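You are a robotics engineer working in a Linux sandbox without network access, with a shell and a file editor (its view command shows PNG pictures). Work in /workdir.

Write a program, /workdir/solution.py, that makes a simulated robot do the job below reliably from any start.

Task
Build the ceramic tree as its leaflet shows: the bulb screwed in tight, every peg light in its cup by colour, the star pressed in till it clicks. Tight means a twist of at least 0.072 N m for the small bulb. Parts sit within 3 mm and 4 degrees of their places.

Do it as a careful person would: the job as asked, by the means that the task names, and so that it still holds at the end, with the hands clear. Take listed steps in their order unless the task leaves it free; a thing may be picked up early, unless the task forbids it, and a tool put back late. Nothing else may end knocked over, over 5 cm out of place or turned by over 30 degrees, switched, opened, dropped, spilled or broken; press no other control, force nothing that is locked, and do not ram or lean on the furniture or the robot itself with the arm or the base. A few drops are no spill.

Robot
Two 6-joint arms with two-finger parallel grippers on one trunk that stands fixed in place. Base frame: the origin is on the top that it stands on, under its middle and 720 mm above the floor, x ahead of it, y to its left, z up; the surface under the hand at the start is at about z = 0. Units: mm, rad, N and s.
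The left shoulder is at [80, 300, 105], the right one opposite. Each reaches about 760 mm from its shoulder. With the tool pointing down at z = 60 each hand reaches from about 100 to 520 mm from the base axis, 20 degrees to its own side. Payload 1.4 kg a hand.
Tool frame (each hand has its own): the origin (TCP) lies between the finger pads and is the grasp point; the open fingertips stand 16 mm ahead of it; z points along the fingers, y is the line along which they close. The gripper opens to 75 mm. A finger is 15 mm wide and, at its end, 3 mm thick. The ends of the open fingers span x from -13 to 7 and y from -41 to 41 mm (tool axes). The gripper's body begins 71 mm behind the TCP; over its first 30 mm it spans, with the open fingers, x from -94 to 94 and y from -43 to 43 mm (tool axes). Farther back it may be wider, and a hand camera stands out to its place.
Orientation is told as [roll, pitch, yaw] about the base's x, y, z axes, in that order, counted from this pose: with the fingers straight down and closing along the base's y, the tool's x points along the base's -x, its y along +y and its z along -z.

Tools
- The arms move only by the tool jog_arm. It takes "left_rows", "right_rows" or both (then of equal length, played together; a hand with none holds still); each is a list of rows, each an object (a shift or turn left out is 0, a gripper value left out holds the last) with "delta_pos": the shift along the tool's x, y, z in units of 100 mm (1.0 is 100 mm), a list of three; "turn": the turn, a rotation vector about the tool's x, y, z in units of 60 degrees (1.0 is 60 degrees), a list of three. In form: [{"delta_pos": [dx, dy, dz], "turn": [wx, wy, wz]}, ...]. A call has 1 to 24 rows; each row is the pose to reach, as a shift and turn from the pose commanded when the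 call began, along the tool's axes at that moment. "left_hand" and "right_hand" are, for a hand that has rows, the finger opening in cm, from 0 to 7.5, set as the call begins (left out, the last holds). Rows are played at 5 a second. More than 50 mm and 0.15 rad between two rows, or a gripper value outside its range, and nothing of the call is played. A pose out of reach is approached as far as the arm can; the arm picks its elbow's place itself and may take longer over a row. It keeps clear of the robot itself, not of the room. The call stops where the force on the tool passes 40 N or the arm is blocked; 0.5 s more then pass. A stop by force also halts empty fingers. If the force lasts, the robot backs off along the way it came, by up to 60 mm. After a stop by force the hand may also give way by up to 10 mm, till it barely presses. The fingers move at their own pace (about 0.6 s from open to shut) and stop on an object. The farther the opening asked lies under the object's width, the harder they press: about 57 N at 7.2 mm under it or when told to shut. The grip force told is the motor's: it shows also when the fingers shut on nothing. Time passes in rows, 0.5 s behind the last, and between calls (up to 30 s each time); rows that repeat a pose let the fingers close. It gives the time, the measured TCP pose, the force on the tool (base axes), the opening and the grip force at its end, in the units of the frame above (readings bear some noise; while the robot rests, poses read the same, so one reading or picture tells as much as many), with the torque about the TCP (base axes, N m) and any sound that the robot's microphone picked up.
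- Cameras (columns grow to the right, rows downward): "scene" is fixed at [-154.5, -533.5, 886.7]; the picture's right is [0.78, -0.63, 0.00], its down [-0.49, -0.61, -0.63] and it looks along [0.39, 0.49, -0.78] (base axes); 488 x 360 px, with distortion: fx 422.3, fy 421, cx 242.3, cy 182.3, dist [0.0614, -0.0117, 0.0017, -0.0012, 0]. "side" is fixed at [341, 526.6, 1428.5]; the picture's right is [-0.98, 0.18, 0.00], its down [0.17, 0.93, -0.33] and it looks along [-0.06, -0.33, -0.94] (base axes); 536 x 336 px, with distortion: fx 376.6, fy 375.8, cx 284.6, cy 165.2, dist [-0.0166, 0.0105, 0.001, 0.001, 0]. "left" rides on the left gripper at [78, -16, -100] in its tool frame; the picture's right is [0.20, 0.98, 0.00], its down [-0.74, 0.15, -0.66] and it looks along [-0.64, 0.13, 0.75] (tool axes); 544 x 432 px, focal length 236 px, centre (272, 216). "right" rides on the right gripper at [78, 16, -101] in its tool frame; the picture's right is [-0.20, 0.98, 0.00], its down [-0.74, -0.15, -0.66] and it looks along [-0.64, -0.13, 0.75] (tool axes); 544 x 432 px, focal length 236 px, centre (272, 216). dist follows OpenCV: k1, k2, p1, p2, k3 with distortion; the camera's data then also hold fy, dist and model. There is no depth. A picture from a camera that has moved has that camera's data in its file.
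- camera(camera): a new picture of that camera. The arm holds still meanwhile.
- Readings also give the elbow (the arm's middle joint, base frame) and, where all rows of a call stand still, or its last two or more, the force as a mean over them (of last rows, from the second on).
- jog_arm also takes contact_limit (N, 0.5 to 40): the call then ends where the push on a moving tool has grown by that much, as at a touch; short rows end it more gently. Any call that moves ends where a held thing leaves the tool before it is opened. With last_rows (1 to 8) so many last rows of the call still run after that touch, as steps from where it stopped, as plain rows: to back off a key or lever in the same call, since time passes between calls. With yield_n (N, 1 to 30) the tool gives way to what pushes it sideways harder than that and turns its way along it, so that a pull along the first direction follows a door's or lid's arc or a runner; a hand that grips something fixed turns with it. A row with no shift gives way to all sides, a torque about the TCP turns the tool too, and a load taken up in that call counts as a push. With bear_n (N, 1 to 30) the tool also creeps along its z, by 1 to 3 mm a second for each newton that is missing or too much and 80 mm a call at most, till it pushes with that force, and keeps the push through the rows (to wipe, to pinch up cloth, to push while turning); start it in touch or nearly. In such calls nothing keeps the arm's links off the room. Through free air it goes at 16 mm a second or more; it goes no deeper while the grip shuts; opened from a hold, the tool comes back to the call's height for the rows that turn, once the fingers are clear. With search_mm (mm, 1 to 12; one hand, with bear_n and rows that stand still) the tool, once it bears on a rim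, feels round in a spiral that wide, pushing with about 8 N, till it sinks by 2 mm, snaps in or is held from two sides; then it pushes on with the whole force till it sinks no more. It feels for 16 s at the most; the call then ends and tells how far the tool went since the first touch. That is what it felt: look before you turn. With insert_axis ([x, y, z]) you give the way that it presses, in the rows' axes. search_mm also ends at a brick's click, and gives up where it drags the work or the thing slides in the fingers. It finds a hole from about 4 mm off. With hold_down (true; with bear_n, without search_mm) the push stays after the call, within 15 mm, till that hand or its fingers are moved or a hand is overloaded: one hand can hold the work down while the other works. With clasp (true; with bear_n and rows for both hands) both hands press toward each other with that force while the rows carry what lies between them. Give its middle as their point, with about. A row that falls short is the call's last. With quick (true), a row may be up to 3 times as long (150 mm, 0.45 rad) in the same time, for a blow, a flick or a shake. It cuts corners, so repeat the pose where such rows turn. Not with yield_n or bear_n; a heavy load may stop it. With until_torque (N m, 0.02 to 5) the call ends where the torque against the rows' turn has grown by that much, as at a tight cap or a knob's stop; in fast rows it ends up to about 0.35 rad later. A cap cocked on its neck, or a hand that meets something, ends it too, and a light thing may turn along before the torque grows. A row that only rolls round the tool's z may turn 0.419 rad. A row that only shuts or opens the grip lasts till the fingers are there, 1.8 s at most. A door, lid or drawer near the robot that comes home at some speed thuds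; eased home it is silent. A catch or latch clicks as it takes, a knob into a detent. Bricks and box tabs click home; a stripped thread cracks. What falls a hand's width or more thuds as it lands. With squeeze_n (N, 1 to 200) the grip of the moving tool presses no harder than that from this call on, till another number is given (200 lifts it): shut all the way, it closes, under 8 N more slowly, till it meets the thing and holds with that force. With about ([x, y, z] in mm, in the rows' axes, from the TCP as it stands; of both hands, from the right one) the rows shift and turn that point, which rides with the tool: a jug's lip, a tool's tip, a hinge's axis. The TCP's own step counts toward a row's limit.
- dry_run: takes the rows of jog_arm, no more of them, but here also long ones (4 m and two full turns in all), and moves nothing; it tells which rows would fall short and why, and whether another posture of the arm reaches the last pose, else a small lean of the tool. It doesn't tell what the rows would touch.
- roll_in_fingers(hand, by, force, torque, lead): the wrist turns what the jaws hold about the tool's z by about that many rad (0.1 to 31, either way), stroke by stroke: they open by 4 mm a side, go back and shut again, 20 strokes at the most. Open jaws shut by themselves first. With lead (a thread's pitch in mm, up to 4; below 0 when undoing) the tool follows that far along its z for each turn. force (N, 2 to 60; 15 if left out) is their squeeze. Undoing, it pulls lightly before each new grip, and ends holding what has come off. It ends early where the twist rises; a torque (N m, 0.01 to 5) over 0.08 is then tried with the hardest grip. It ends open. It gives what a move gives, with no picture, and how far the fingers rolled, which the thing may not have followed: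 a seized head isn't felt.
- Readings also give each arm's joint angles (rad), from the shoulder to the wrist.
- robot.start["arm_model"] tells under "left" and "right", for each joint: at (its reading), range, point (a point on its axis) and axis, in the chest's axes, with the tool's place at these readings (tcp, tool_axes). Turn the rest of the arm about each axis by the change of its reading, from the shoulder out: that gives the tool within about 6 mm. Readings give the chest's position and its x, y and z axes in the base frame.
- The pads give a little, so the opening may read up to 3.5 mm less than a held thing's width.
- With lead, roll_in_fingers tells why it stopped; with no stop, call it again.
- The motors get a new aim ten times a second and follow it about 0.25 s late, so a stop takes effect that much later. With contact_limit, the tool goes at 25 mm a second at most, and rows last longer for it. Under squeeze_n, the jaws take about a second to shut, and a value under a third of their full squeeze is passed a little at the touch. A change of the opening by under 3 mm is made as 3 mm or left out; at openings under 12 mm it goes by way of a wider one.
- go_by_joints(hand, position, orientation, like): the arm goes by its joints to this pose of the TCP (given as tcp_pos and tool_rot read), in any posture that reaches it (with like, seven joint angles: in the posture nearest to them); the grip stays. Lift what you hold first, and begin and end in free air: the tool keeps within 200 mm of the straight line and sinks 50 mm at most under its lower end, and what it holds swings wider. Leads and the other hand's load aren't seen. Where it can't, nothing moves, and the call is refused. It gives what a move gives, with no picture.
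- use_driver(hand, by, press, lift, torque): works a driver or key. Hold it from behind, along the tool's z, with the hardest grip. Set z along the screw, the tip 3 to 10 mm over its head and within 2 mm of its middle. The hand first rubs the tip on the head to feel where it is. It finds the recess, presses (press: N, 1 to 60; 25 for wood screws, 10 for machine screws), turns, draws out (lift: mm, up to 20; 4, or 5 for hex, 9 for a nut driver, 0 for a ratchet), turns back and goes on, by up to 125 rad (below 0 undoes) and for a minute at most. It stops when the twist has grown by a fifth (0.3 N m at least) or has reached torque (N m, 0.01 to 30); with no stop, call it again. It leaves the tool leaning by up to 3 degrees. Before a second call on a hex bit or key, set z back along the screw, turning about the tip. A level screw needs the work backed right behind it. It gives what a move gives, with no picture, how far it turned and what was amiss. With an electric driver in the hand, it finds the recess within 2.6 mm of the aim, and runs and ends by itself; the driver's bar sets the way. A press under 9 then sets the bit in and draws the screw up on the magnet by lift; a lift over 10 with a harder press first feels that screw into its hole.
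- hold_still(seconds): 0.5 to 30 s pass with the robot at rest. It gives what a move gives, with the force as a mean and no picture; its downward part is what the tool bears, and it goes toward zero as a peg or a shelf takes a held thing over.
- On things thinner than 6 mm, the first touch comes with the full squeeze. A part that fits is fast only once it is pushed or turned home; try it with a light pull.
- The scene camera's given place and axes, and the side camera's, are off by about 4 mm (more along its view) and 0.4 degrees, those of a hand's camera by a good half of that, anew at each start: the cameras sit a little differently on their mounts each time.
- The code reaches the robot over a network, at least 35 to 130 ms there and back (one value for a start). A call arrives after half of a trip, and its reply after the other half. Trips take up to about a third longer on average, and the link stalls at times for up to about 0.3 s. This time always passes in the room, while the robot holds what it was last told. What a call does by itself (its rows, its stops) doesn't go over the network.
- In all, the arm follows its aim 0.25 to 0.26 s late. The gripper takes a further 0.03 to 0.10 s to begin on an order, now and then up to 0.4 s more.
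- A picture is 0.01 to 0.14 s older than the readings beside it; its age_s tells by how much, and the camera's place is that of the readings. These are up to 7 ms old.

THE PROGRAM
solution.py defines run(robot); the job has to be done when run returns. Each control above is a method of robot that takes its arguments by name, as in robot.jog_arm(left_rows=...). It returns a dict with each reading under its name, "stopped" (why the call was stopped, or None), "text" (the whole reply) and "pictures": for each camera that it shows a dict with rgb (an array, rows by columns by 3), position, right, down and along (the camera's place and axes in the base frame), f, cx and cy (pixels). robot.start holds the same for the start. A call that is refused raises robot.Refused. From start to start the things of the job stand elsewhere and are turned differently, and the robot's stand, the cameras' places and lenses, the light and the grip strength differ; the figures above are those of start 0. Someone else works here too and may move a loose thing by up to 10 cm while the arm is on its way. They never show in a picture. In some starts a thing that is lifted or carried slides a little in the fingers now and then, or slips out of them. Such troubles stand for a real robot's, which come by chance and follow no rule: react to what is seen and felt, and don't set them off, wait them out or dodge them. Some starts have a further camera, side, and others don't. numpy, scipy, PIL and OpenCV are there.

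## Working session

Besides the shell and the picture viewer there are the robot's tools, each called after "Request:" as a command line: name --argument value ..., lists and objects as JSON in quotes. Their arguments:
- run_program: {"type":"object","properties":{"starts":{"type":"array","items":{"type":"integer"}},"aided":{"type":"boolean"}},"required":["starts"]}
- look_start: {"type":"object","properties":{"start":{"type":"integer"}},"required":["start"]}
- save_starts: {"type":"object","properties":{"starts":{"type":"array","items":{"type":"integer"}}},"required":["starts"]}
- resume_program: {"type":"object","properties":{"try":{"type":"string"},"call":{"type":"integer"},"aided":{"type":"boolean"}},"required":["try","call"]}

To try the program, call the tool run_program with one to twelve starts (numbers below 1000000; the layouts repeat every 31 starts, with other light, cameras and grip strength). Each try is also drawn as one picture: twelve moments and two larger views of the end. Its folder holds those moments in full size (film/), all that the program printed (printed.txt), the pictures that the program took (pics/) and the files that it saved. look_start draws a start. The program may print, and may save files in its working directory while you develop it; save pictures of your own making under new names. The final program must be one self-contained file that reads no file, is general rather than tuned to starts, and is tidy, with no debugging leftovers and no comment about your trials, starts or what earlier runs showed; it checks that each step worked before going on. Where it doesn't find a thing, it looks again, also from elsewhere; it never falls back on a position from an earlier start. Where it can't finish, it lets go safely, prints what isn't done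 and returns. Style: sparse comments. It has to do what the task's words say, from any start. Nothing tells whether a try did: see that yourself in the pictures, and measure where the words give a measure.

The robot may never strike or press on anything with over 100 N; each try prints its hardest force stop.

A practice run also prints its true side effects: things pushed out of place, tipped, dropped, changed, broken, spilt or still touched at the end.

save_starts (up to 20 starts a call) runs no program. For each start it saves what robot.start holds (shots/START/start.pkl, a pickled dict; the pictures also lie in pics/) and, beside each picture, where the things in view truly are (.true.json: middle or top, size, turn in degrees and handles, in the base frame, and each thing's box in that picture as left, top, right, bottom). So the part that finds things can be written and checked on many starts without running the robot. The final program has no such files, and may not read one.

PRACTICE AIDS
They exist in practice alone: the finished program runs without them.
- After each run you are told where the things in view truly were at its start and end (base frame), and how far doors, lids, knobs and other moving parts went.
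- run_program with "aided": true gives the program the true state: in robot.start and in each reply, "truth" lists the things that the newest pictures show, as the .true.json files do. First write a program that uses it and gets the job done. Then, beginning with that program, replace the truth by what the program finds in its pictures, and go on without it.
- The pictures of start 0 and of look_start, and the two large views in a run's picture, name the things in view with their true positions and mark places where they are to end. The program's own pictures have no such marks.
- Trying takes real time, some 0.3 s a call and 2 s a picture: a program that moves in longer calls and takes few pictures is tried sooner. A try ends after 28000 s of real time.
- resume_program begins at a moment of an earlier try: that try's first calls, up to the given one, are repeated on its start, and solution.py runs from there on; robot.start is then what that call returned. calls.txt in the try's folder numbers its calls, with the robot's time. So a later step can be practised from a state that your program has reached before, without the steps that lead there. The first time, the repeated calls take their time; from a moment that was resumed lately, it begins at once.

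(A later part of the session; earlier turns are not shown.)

View /workdir/v/s1277.png

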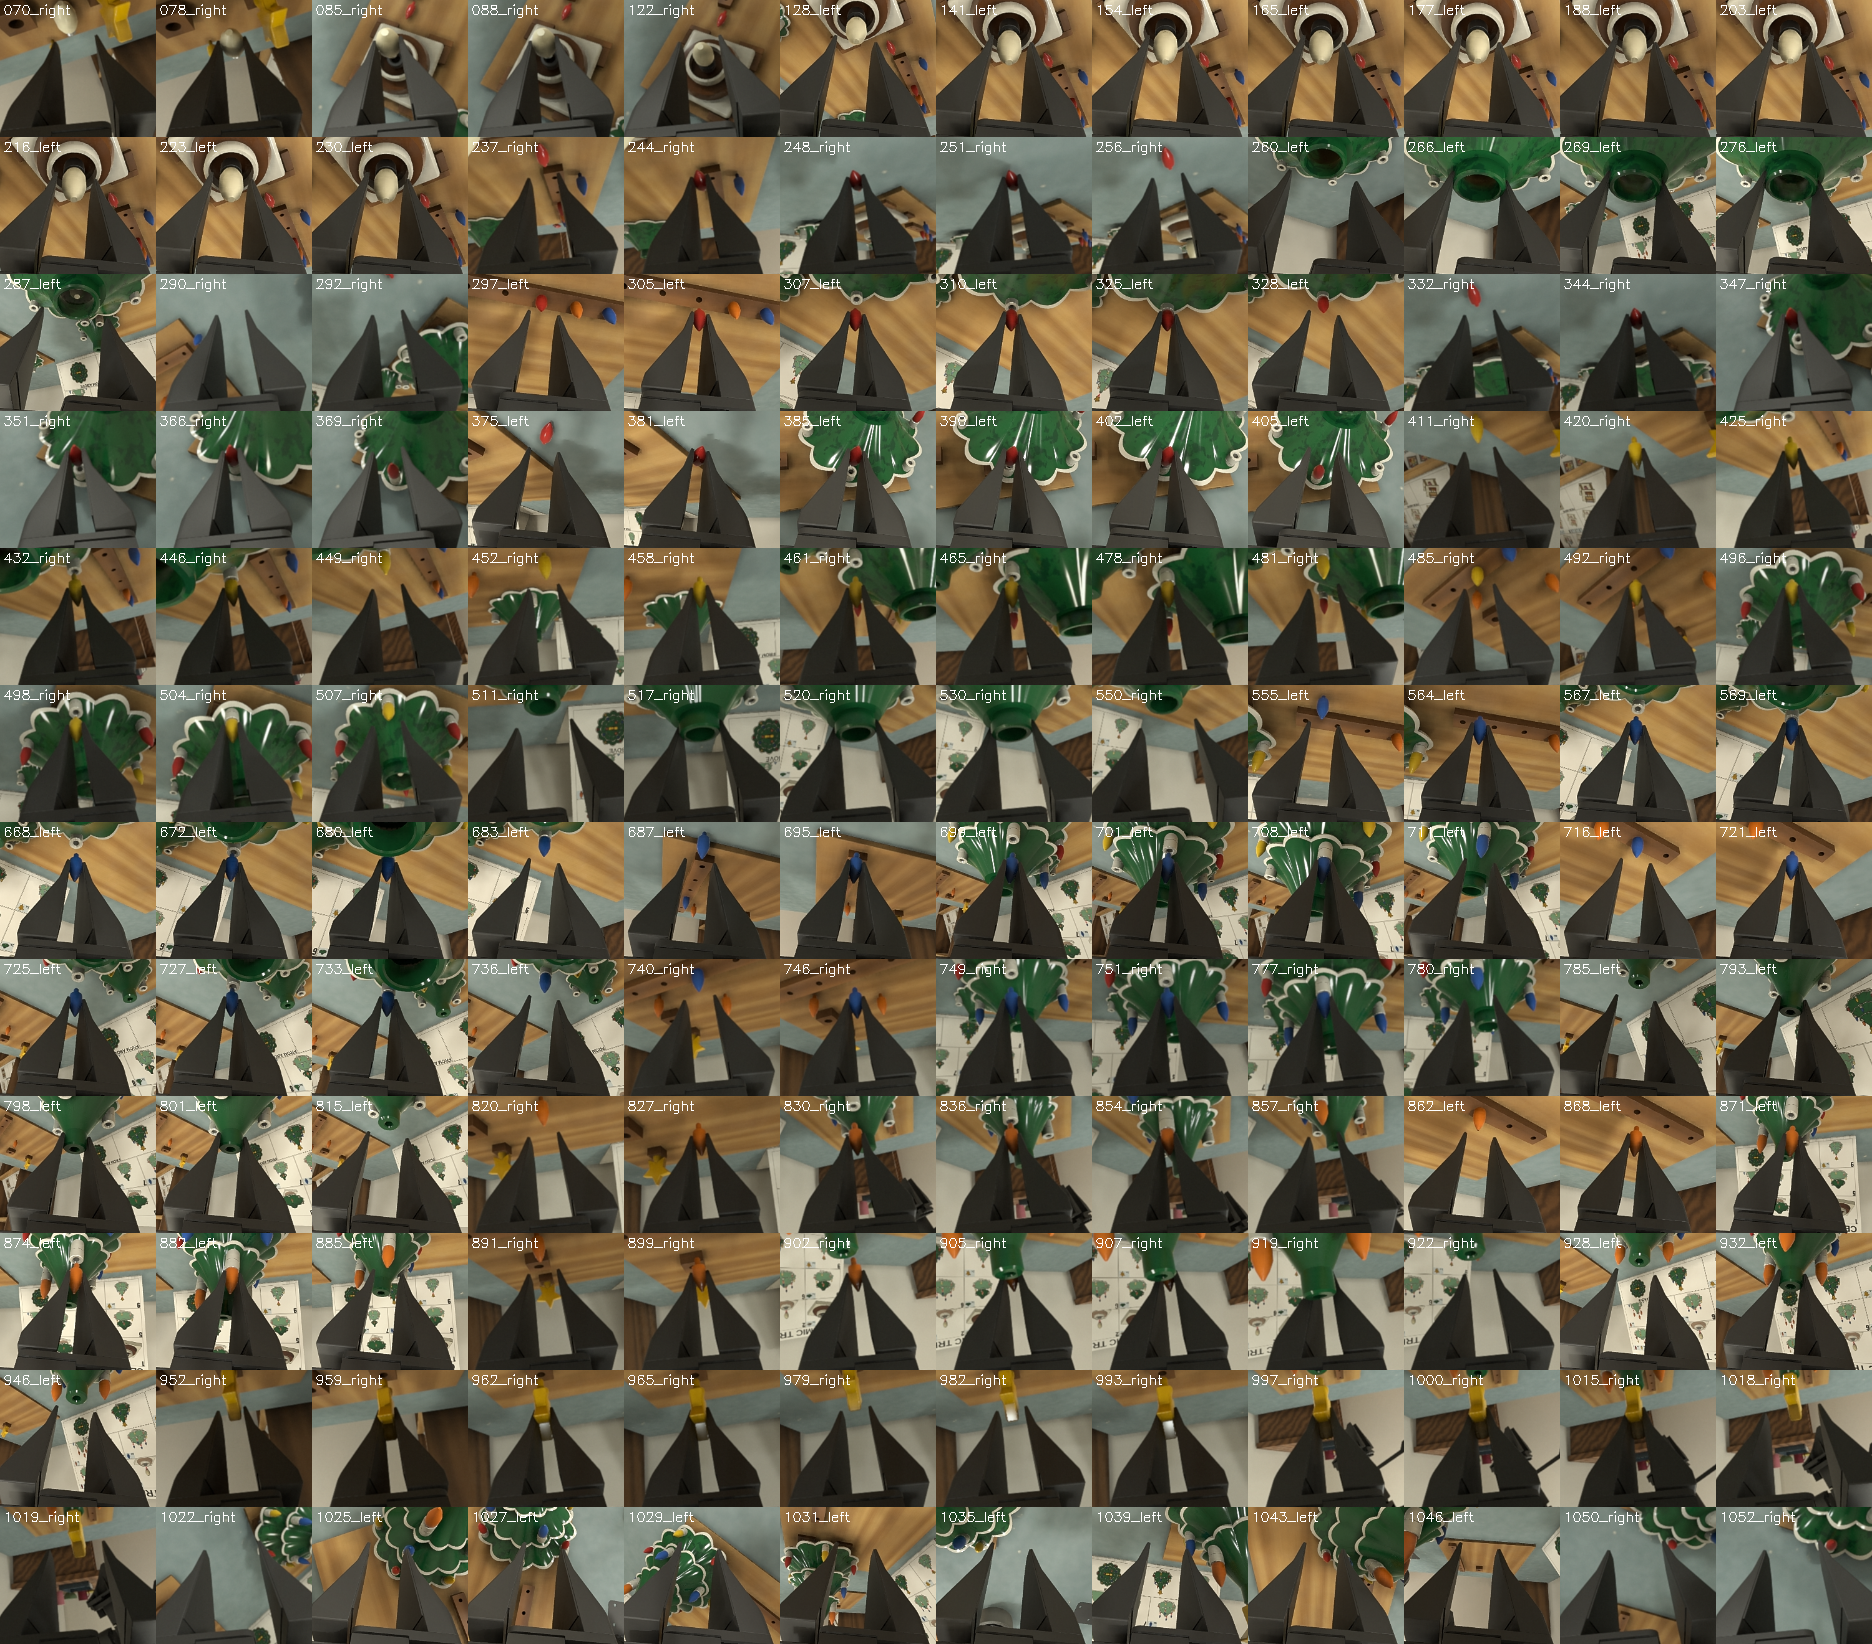

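View /workdir/v/s1279.png

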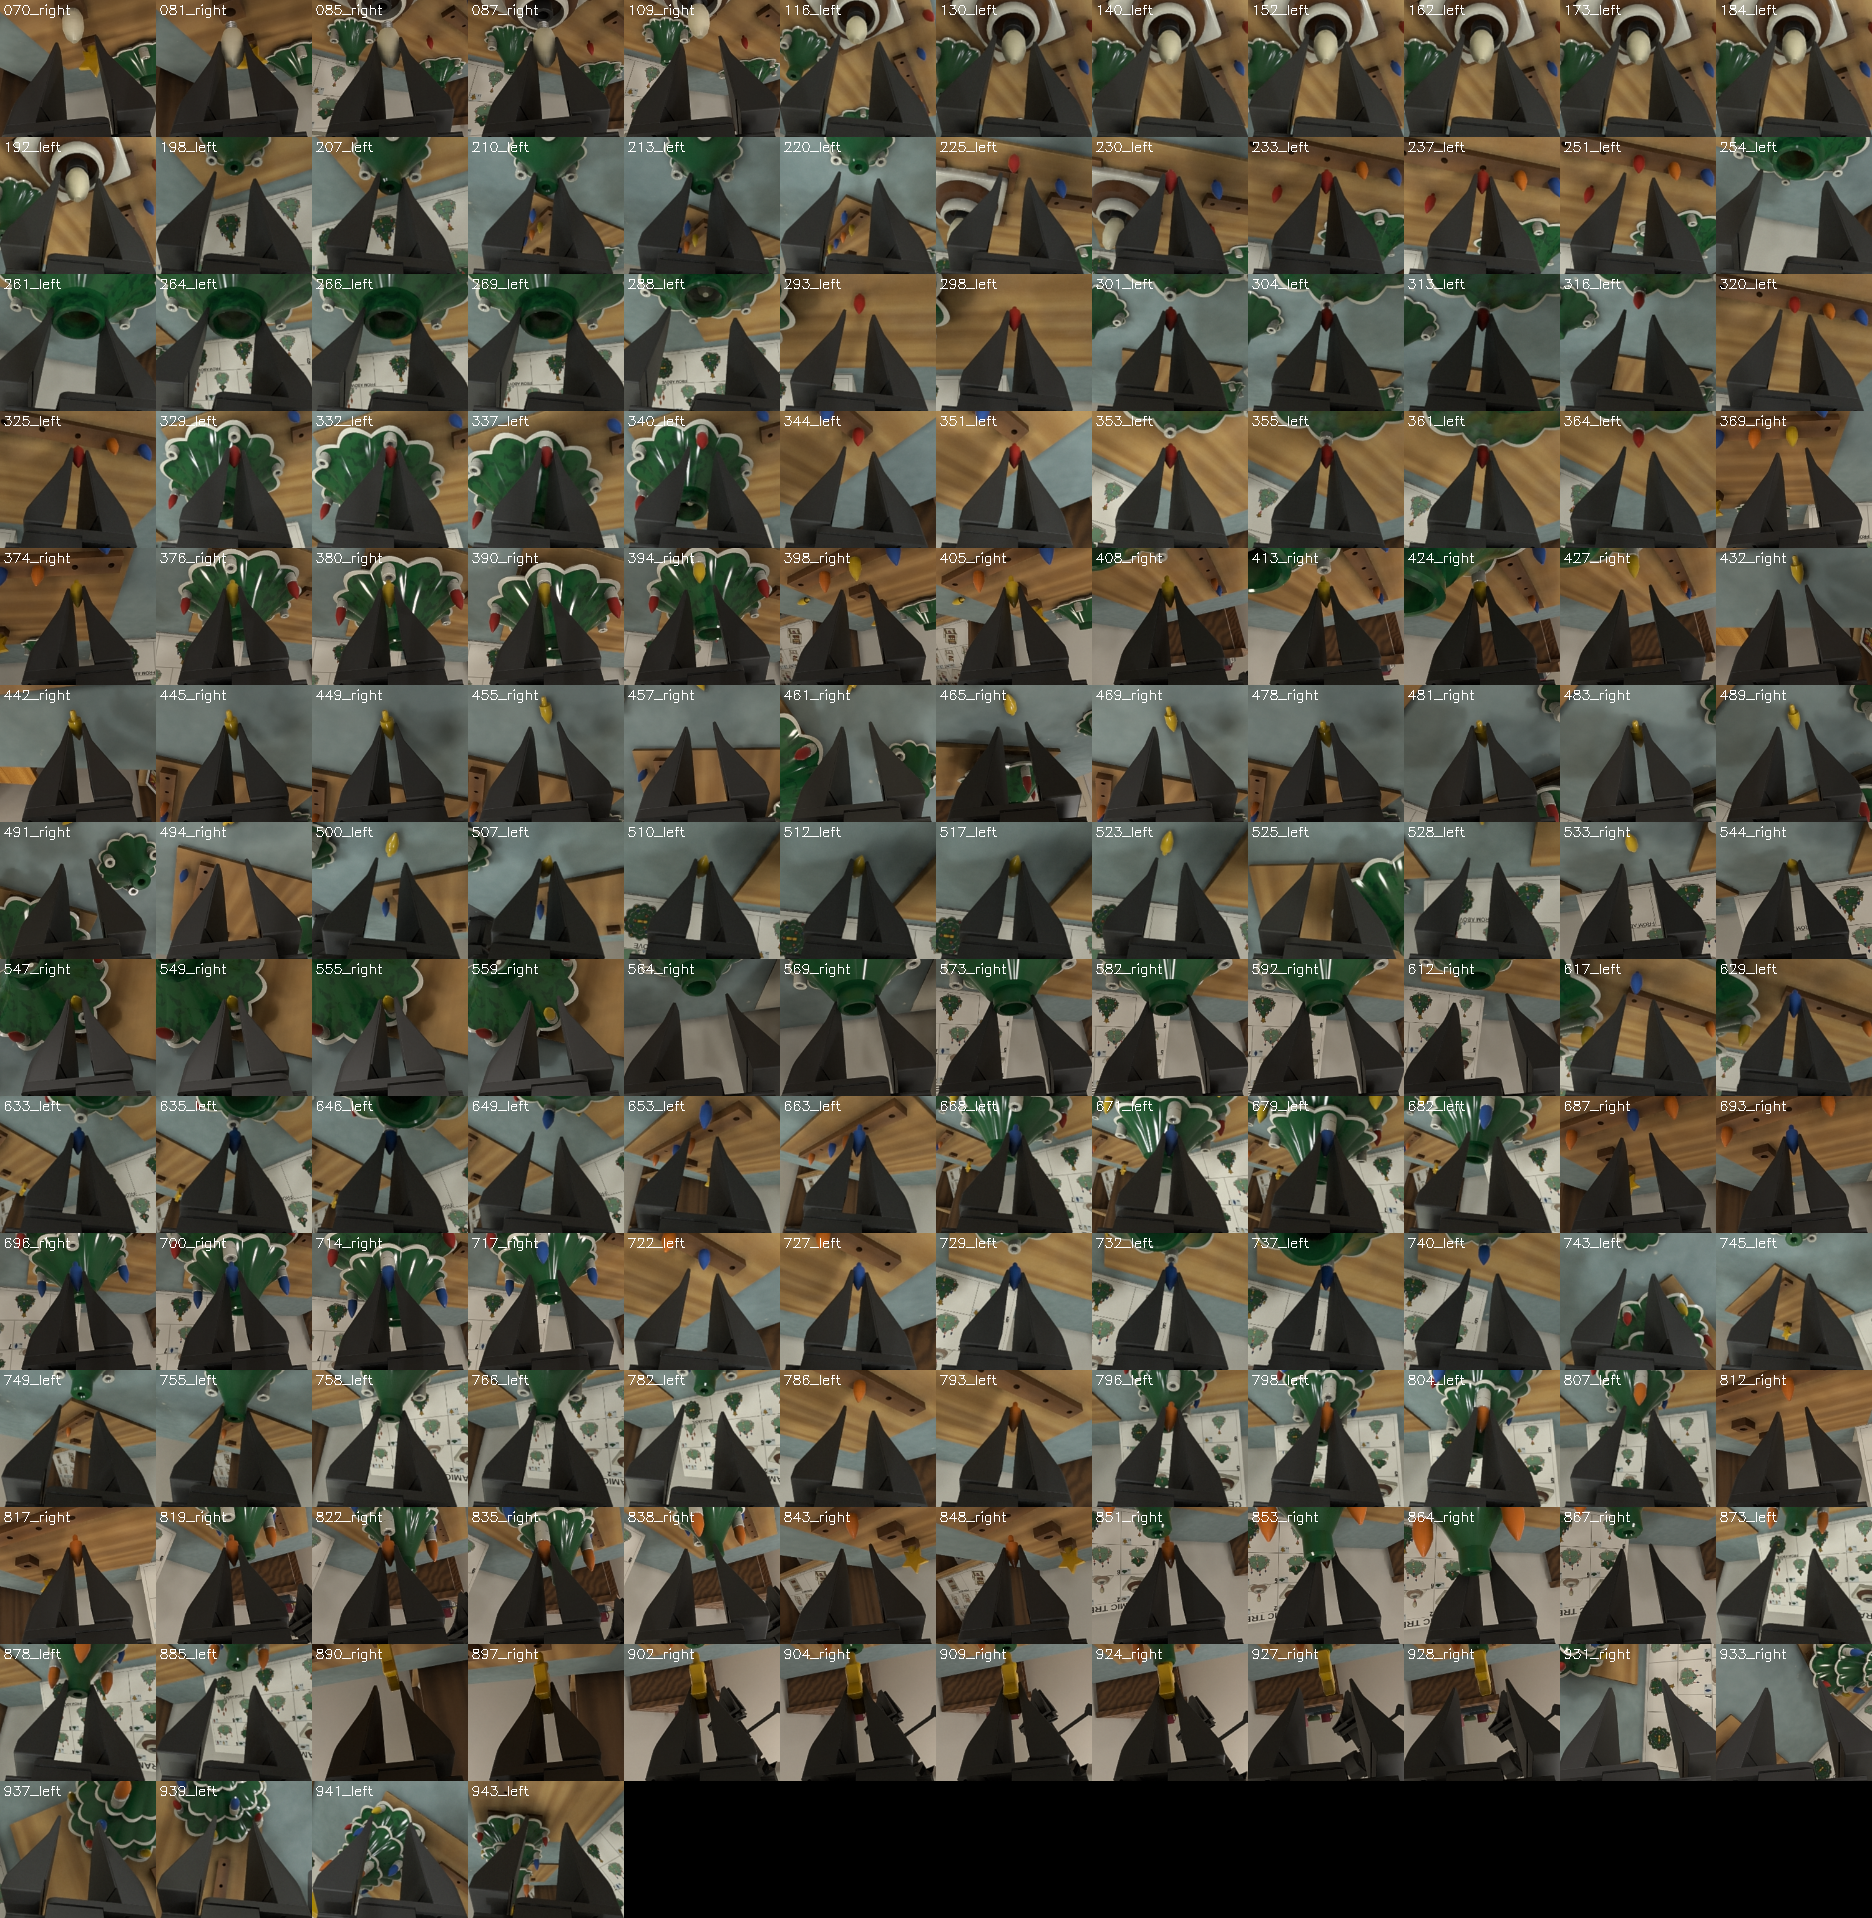

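View /workdir/v/s1281.png

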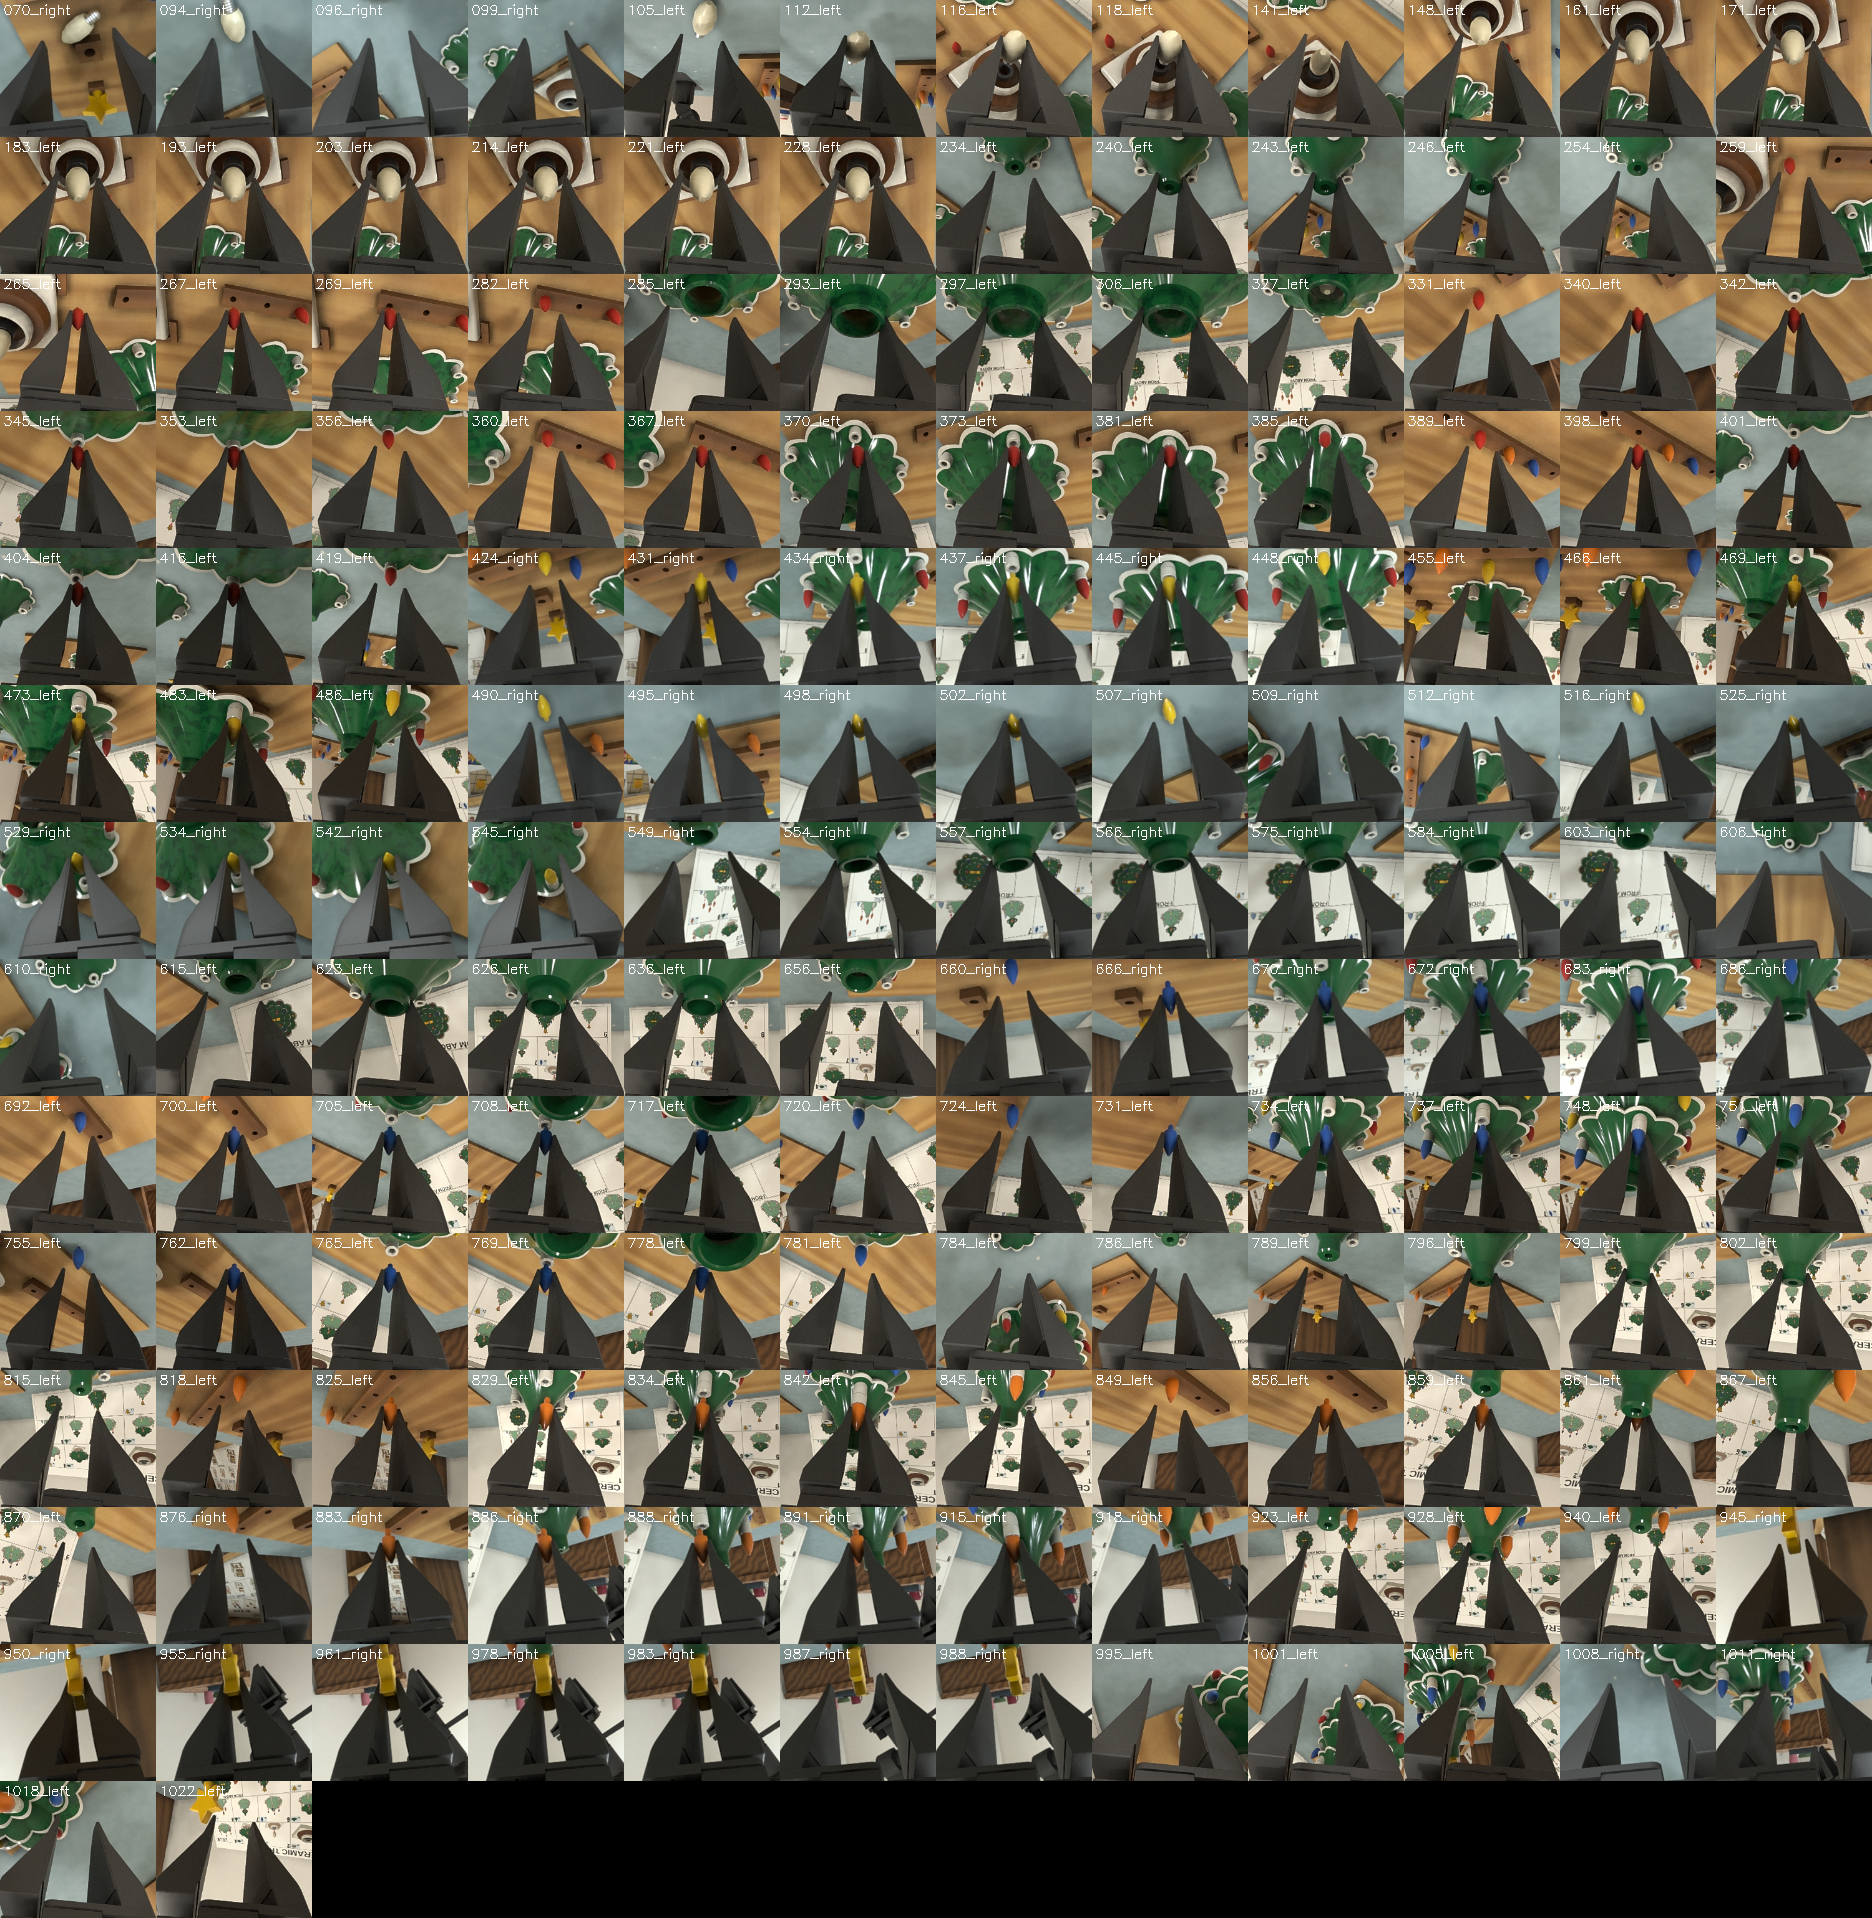

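View /workdir/v/s1282.png

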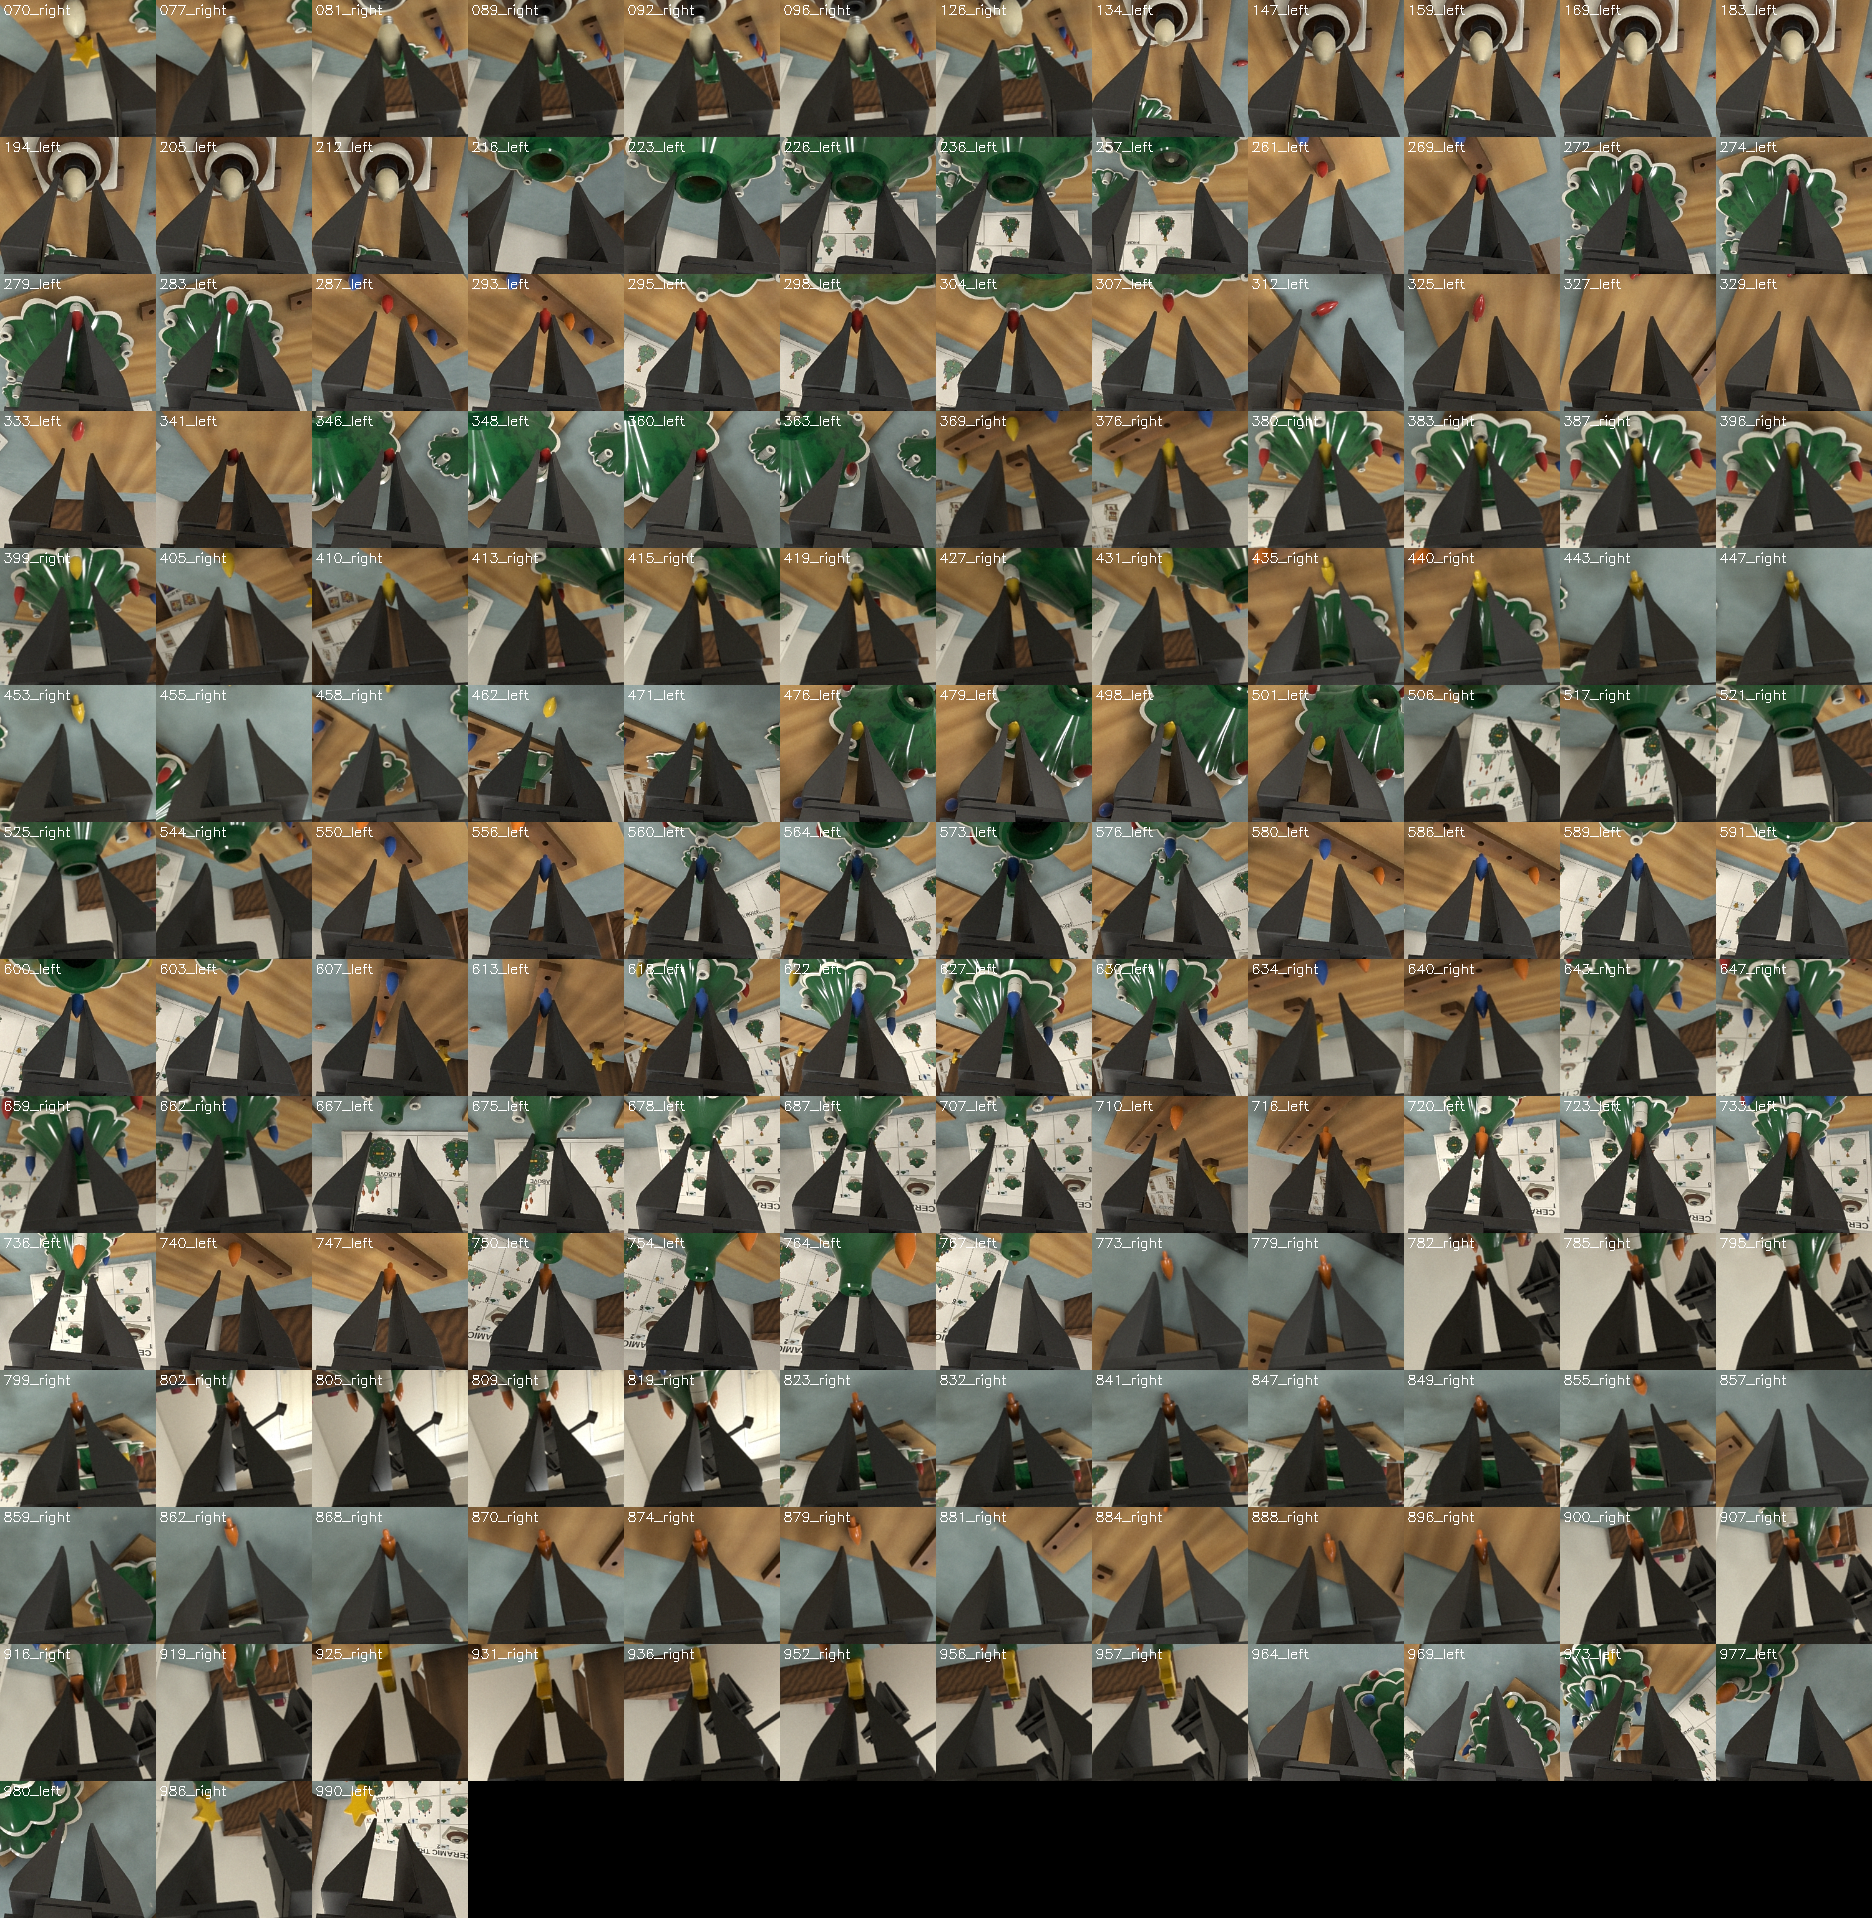

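View /workdir/v/s1285.png

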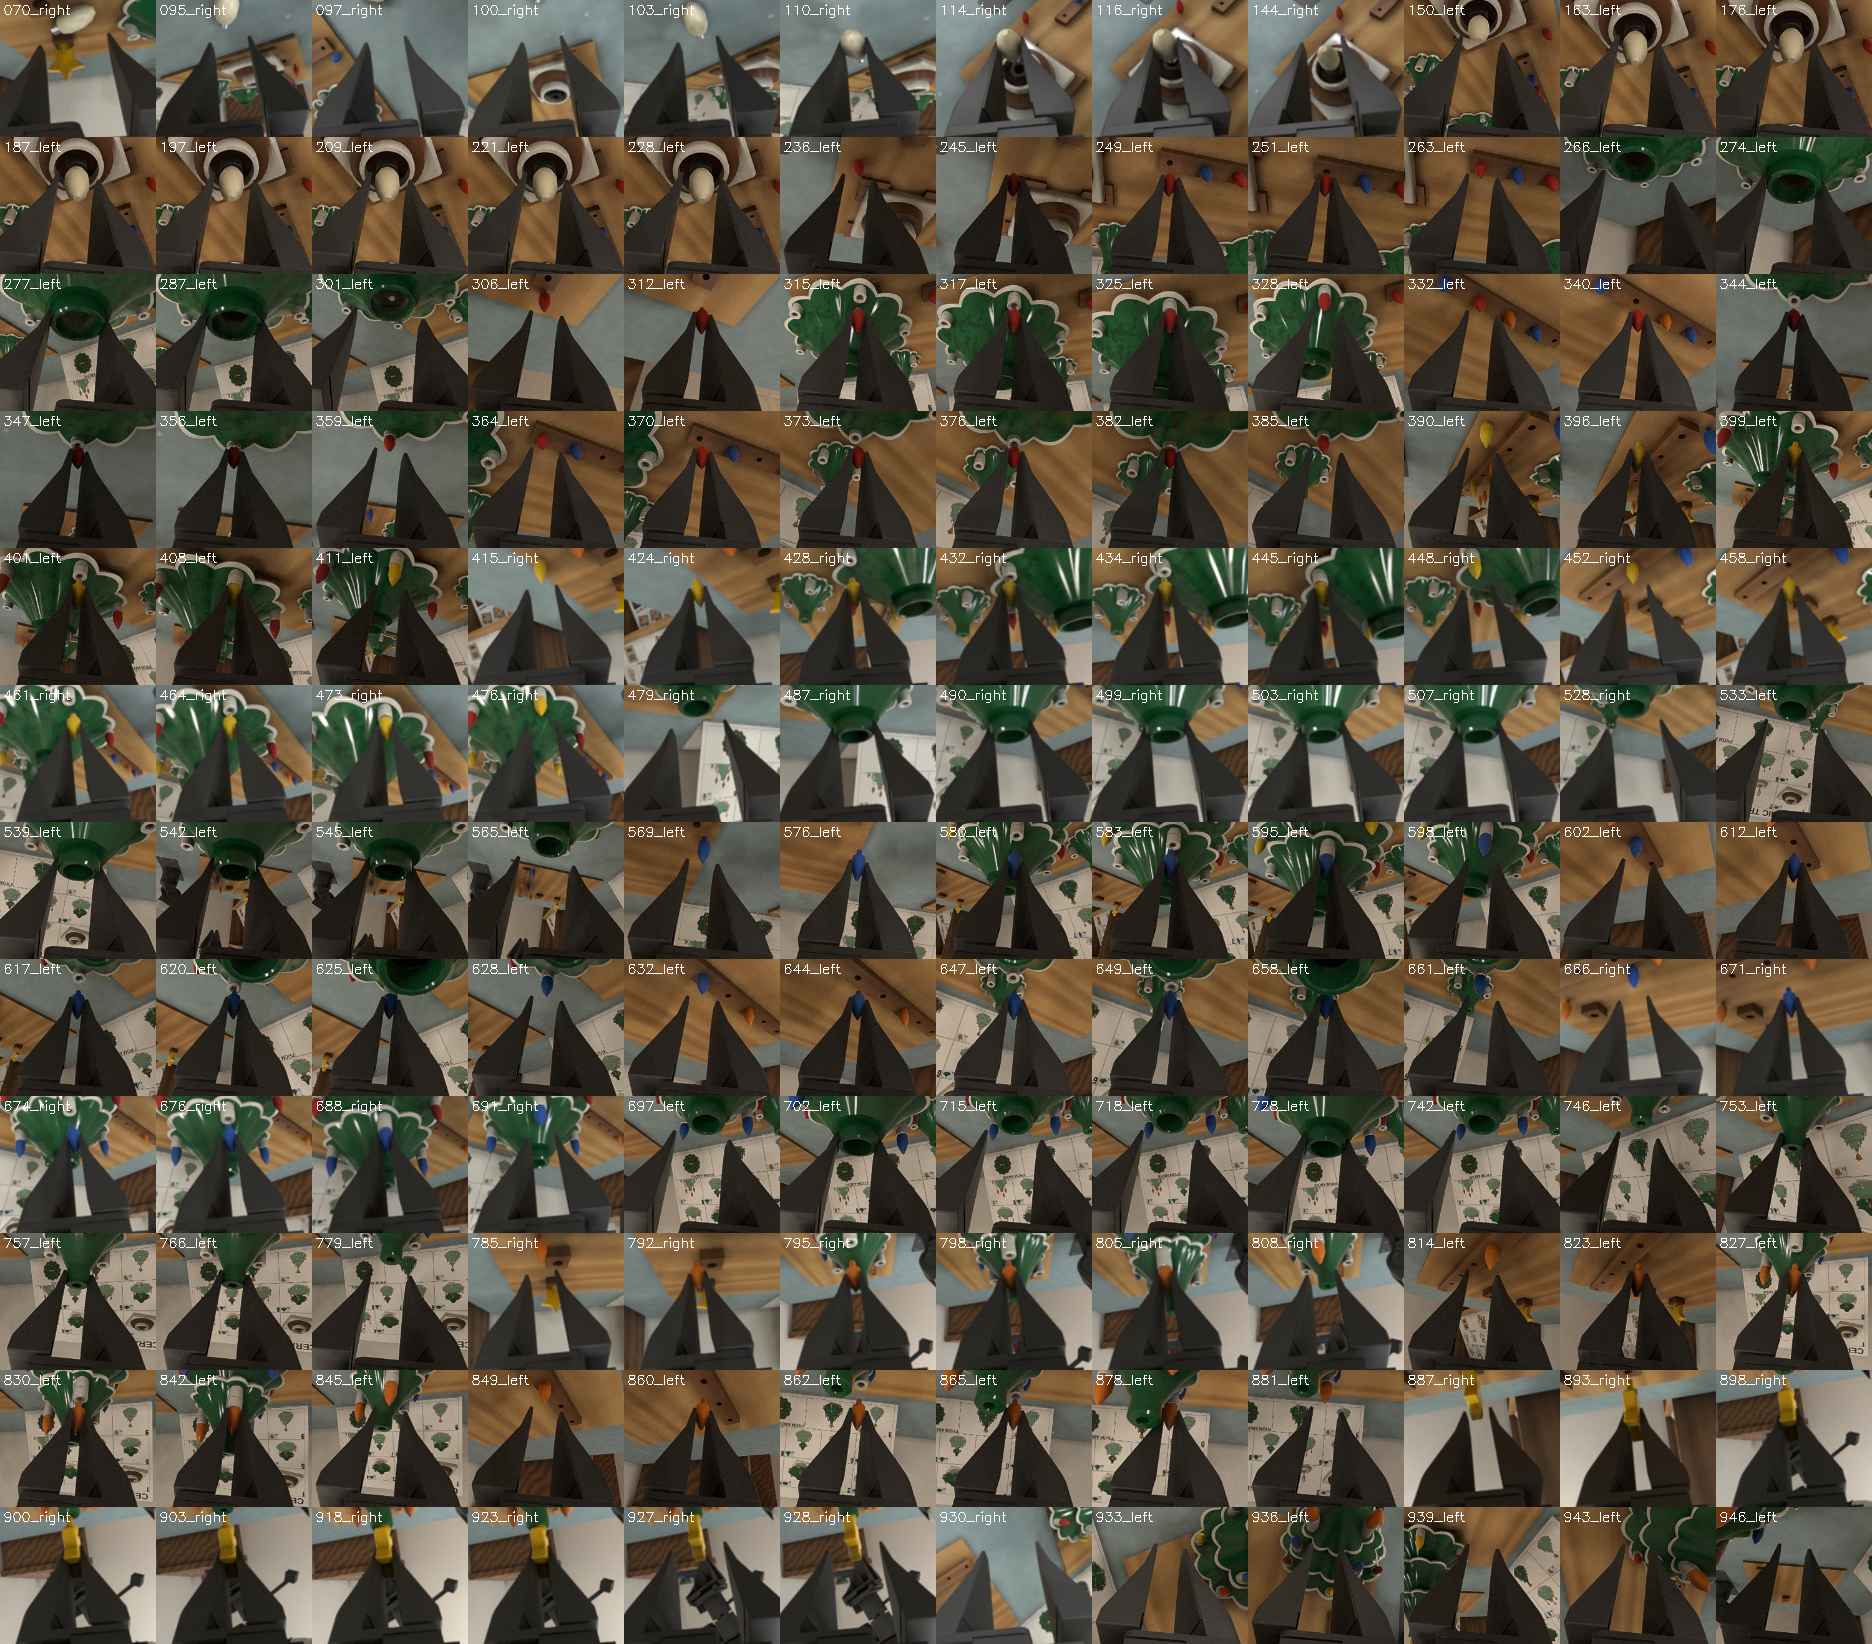

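```bash
cd /workdir && cmp solution.py runs/038_start1286/solution.py && python3 -m py_compile solution.py && echo "solution.py is the file that ran" && head -20 solution.py
```

```text
solution.py is the file that ran
"""Builds the ceramic tree: bulb, three tiers with their peg lights, star.

Lengths are in mm, angles in rad. A pose is a pair (position, rotation matrix).
"""
import contextlib
import copy
import itertools

import cv2
import numpy as np
from scipy.optimize import least_squares, linear_sum_assignment
from scipy.sparse.csgraph import dijkstra
from scipy.spatial.transform import Rotation

EX, EY, UP = np.eye(3)
DOWNWARD = np.diag([-1.0, 1.0, -1.0])
rad = np.radians
norm = np.linalg.norm
```

```bash
cd /workdir && cmp solution.py final_038.py && echo identical && python3 -m py_compile solution.py && echo compiles && wc -l solution.py && grep -n "open(\|truth\|pickle\|imwrite\|np.save" solution.py | head
```

```text
identical
compiles
2064 solution.py
```

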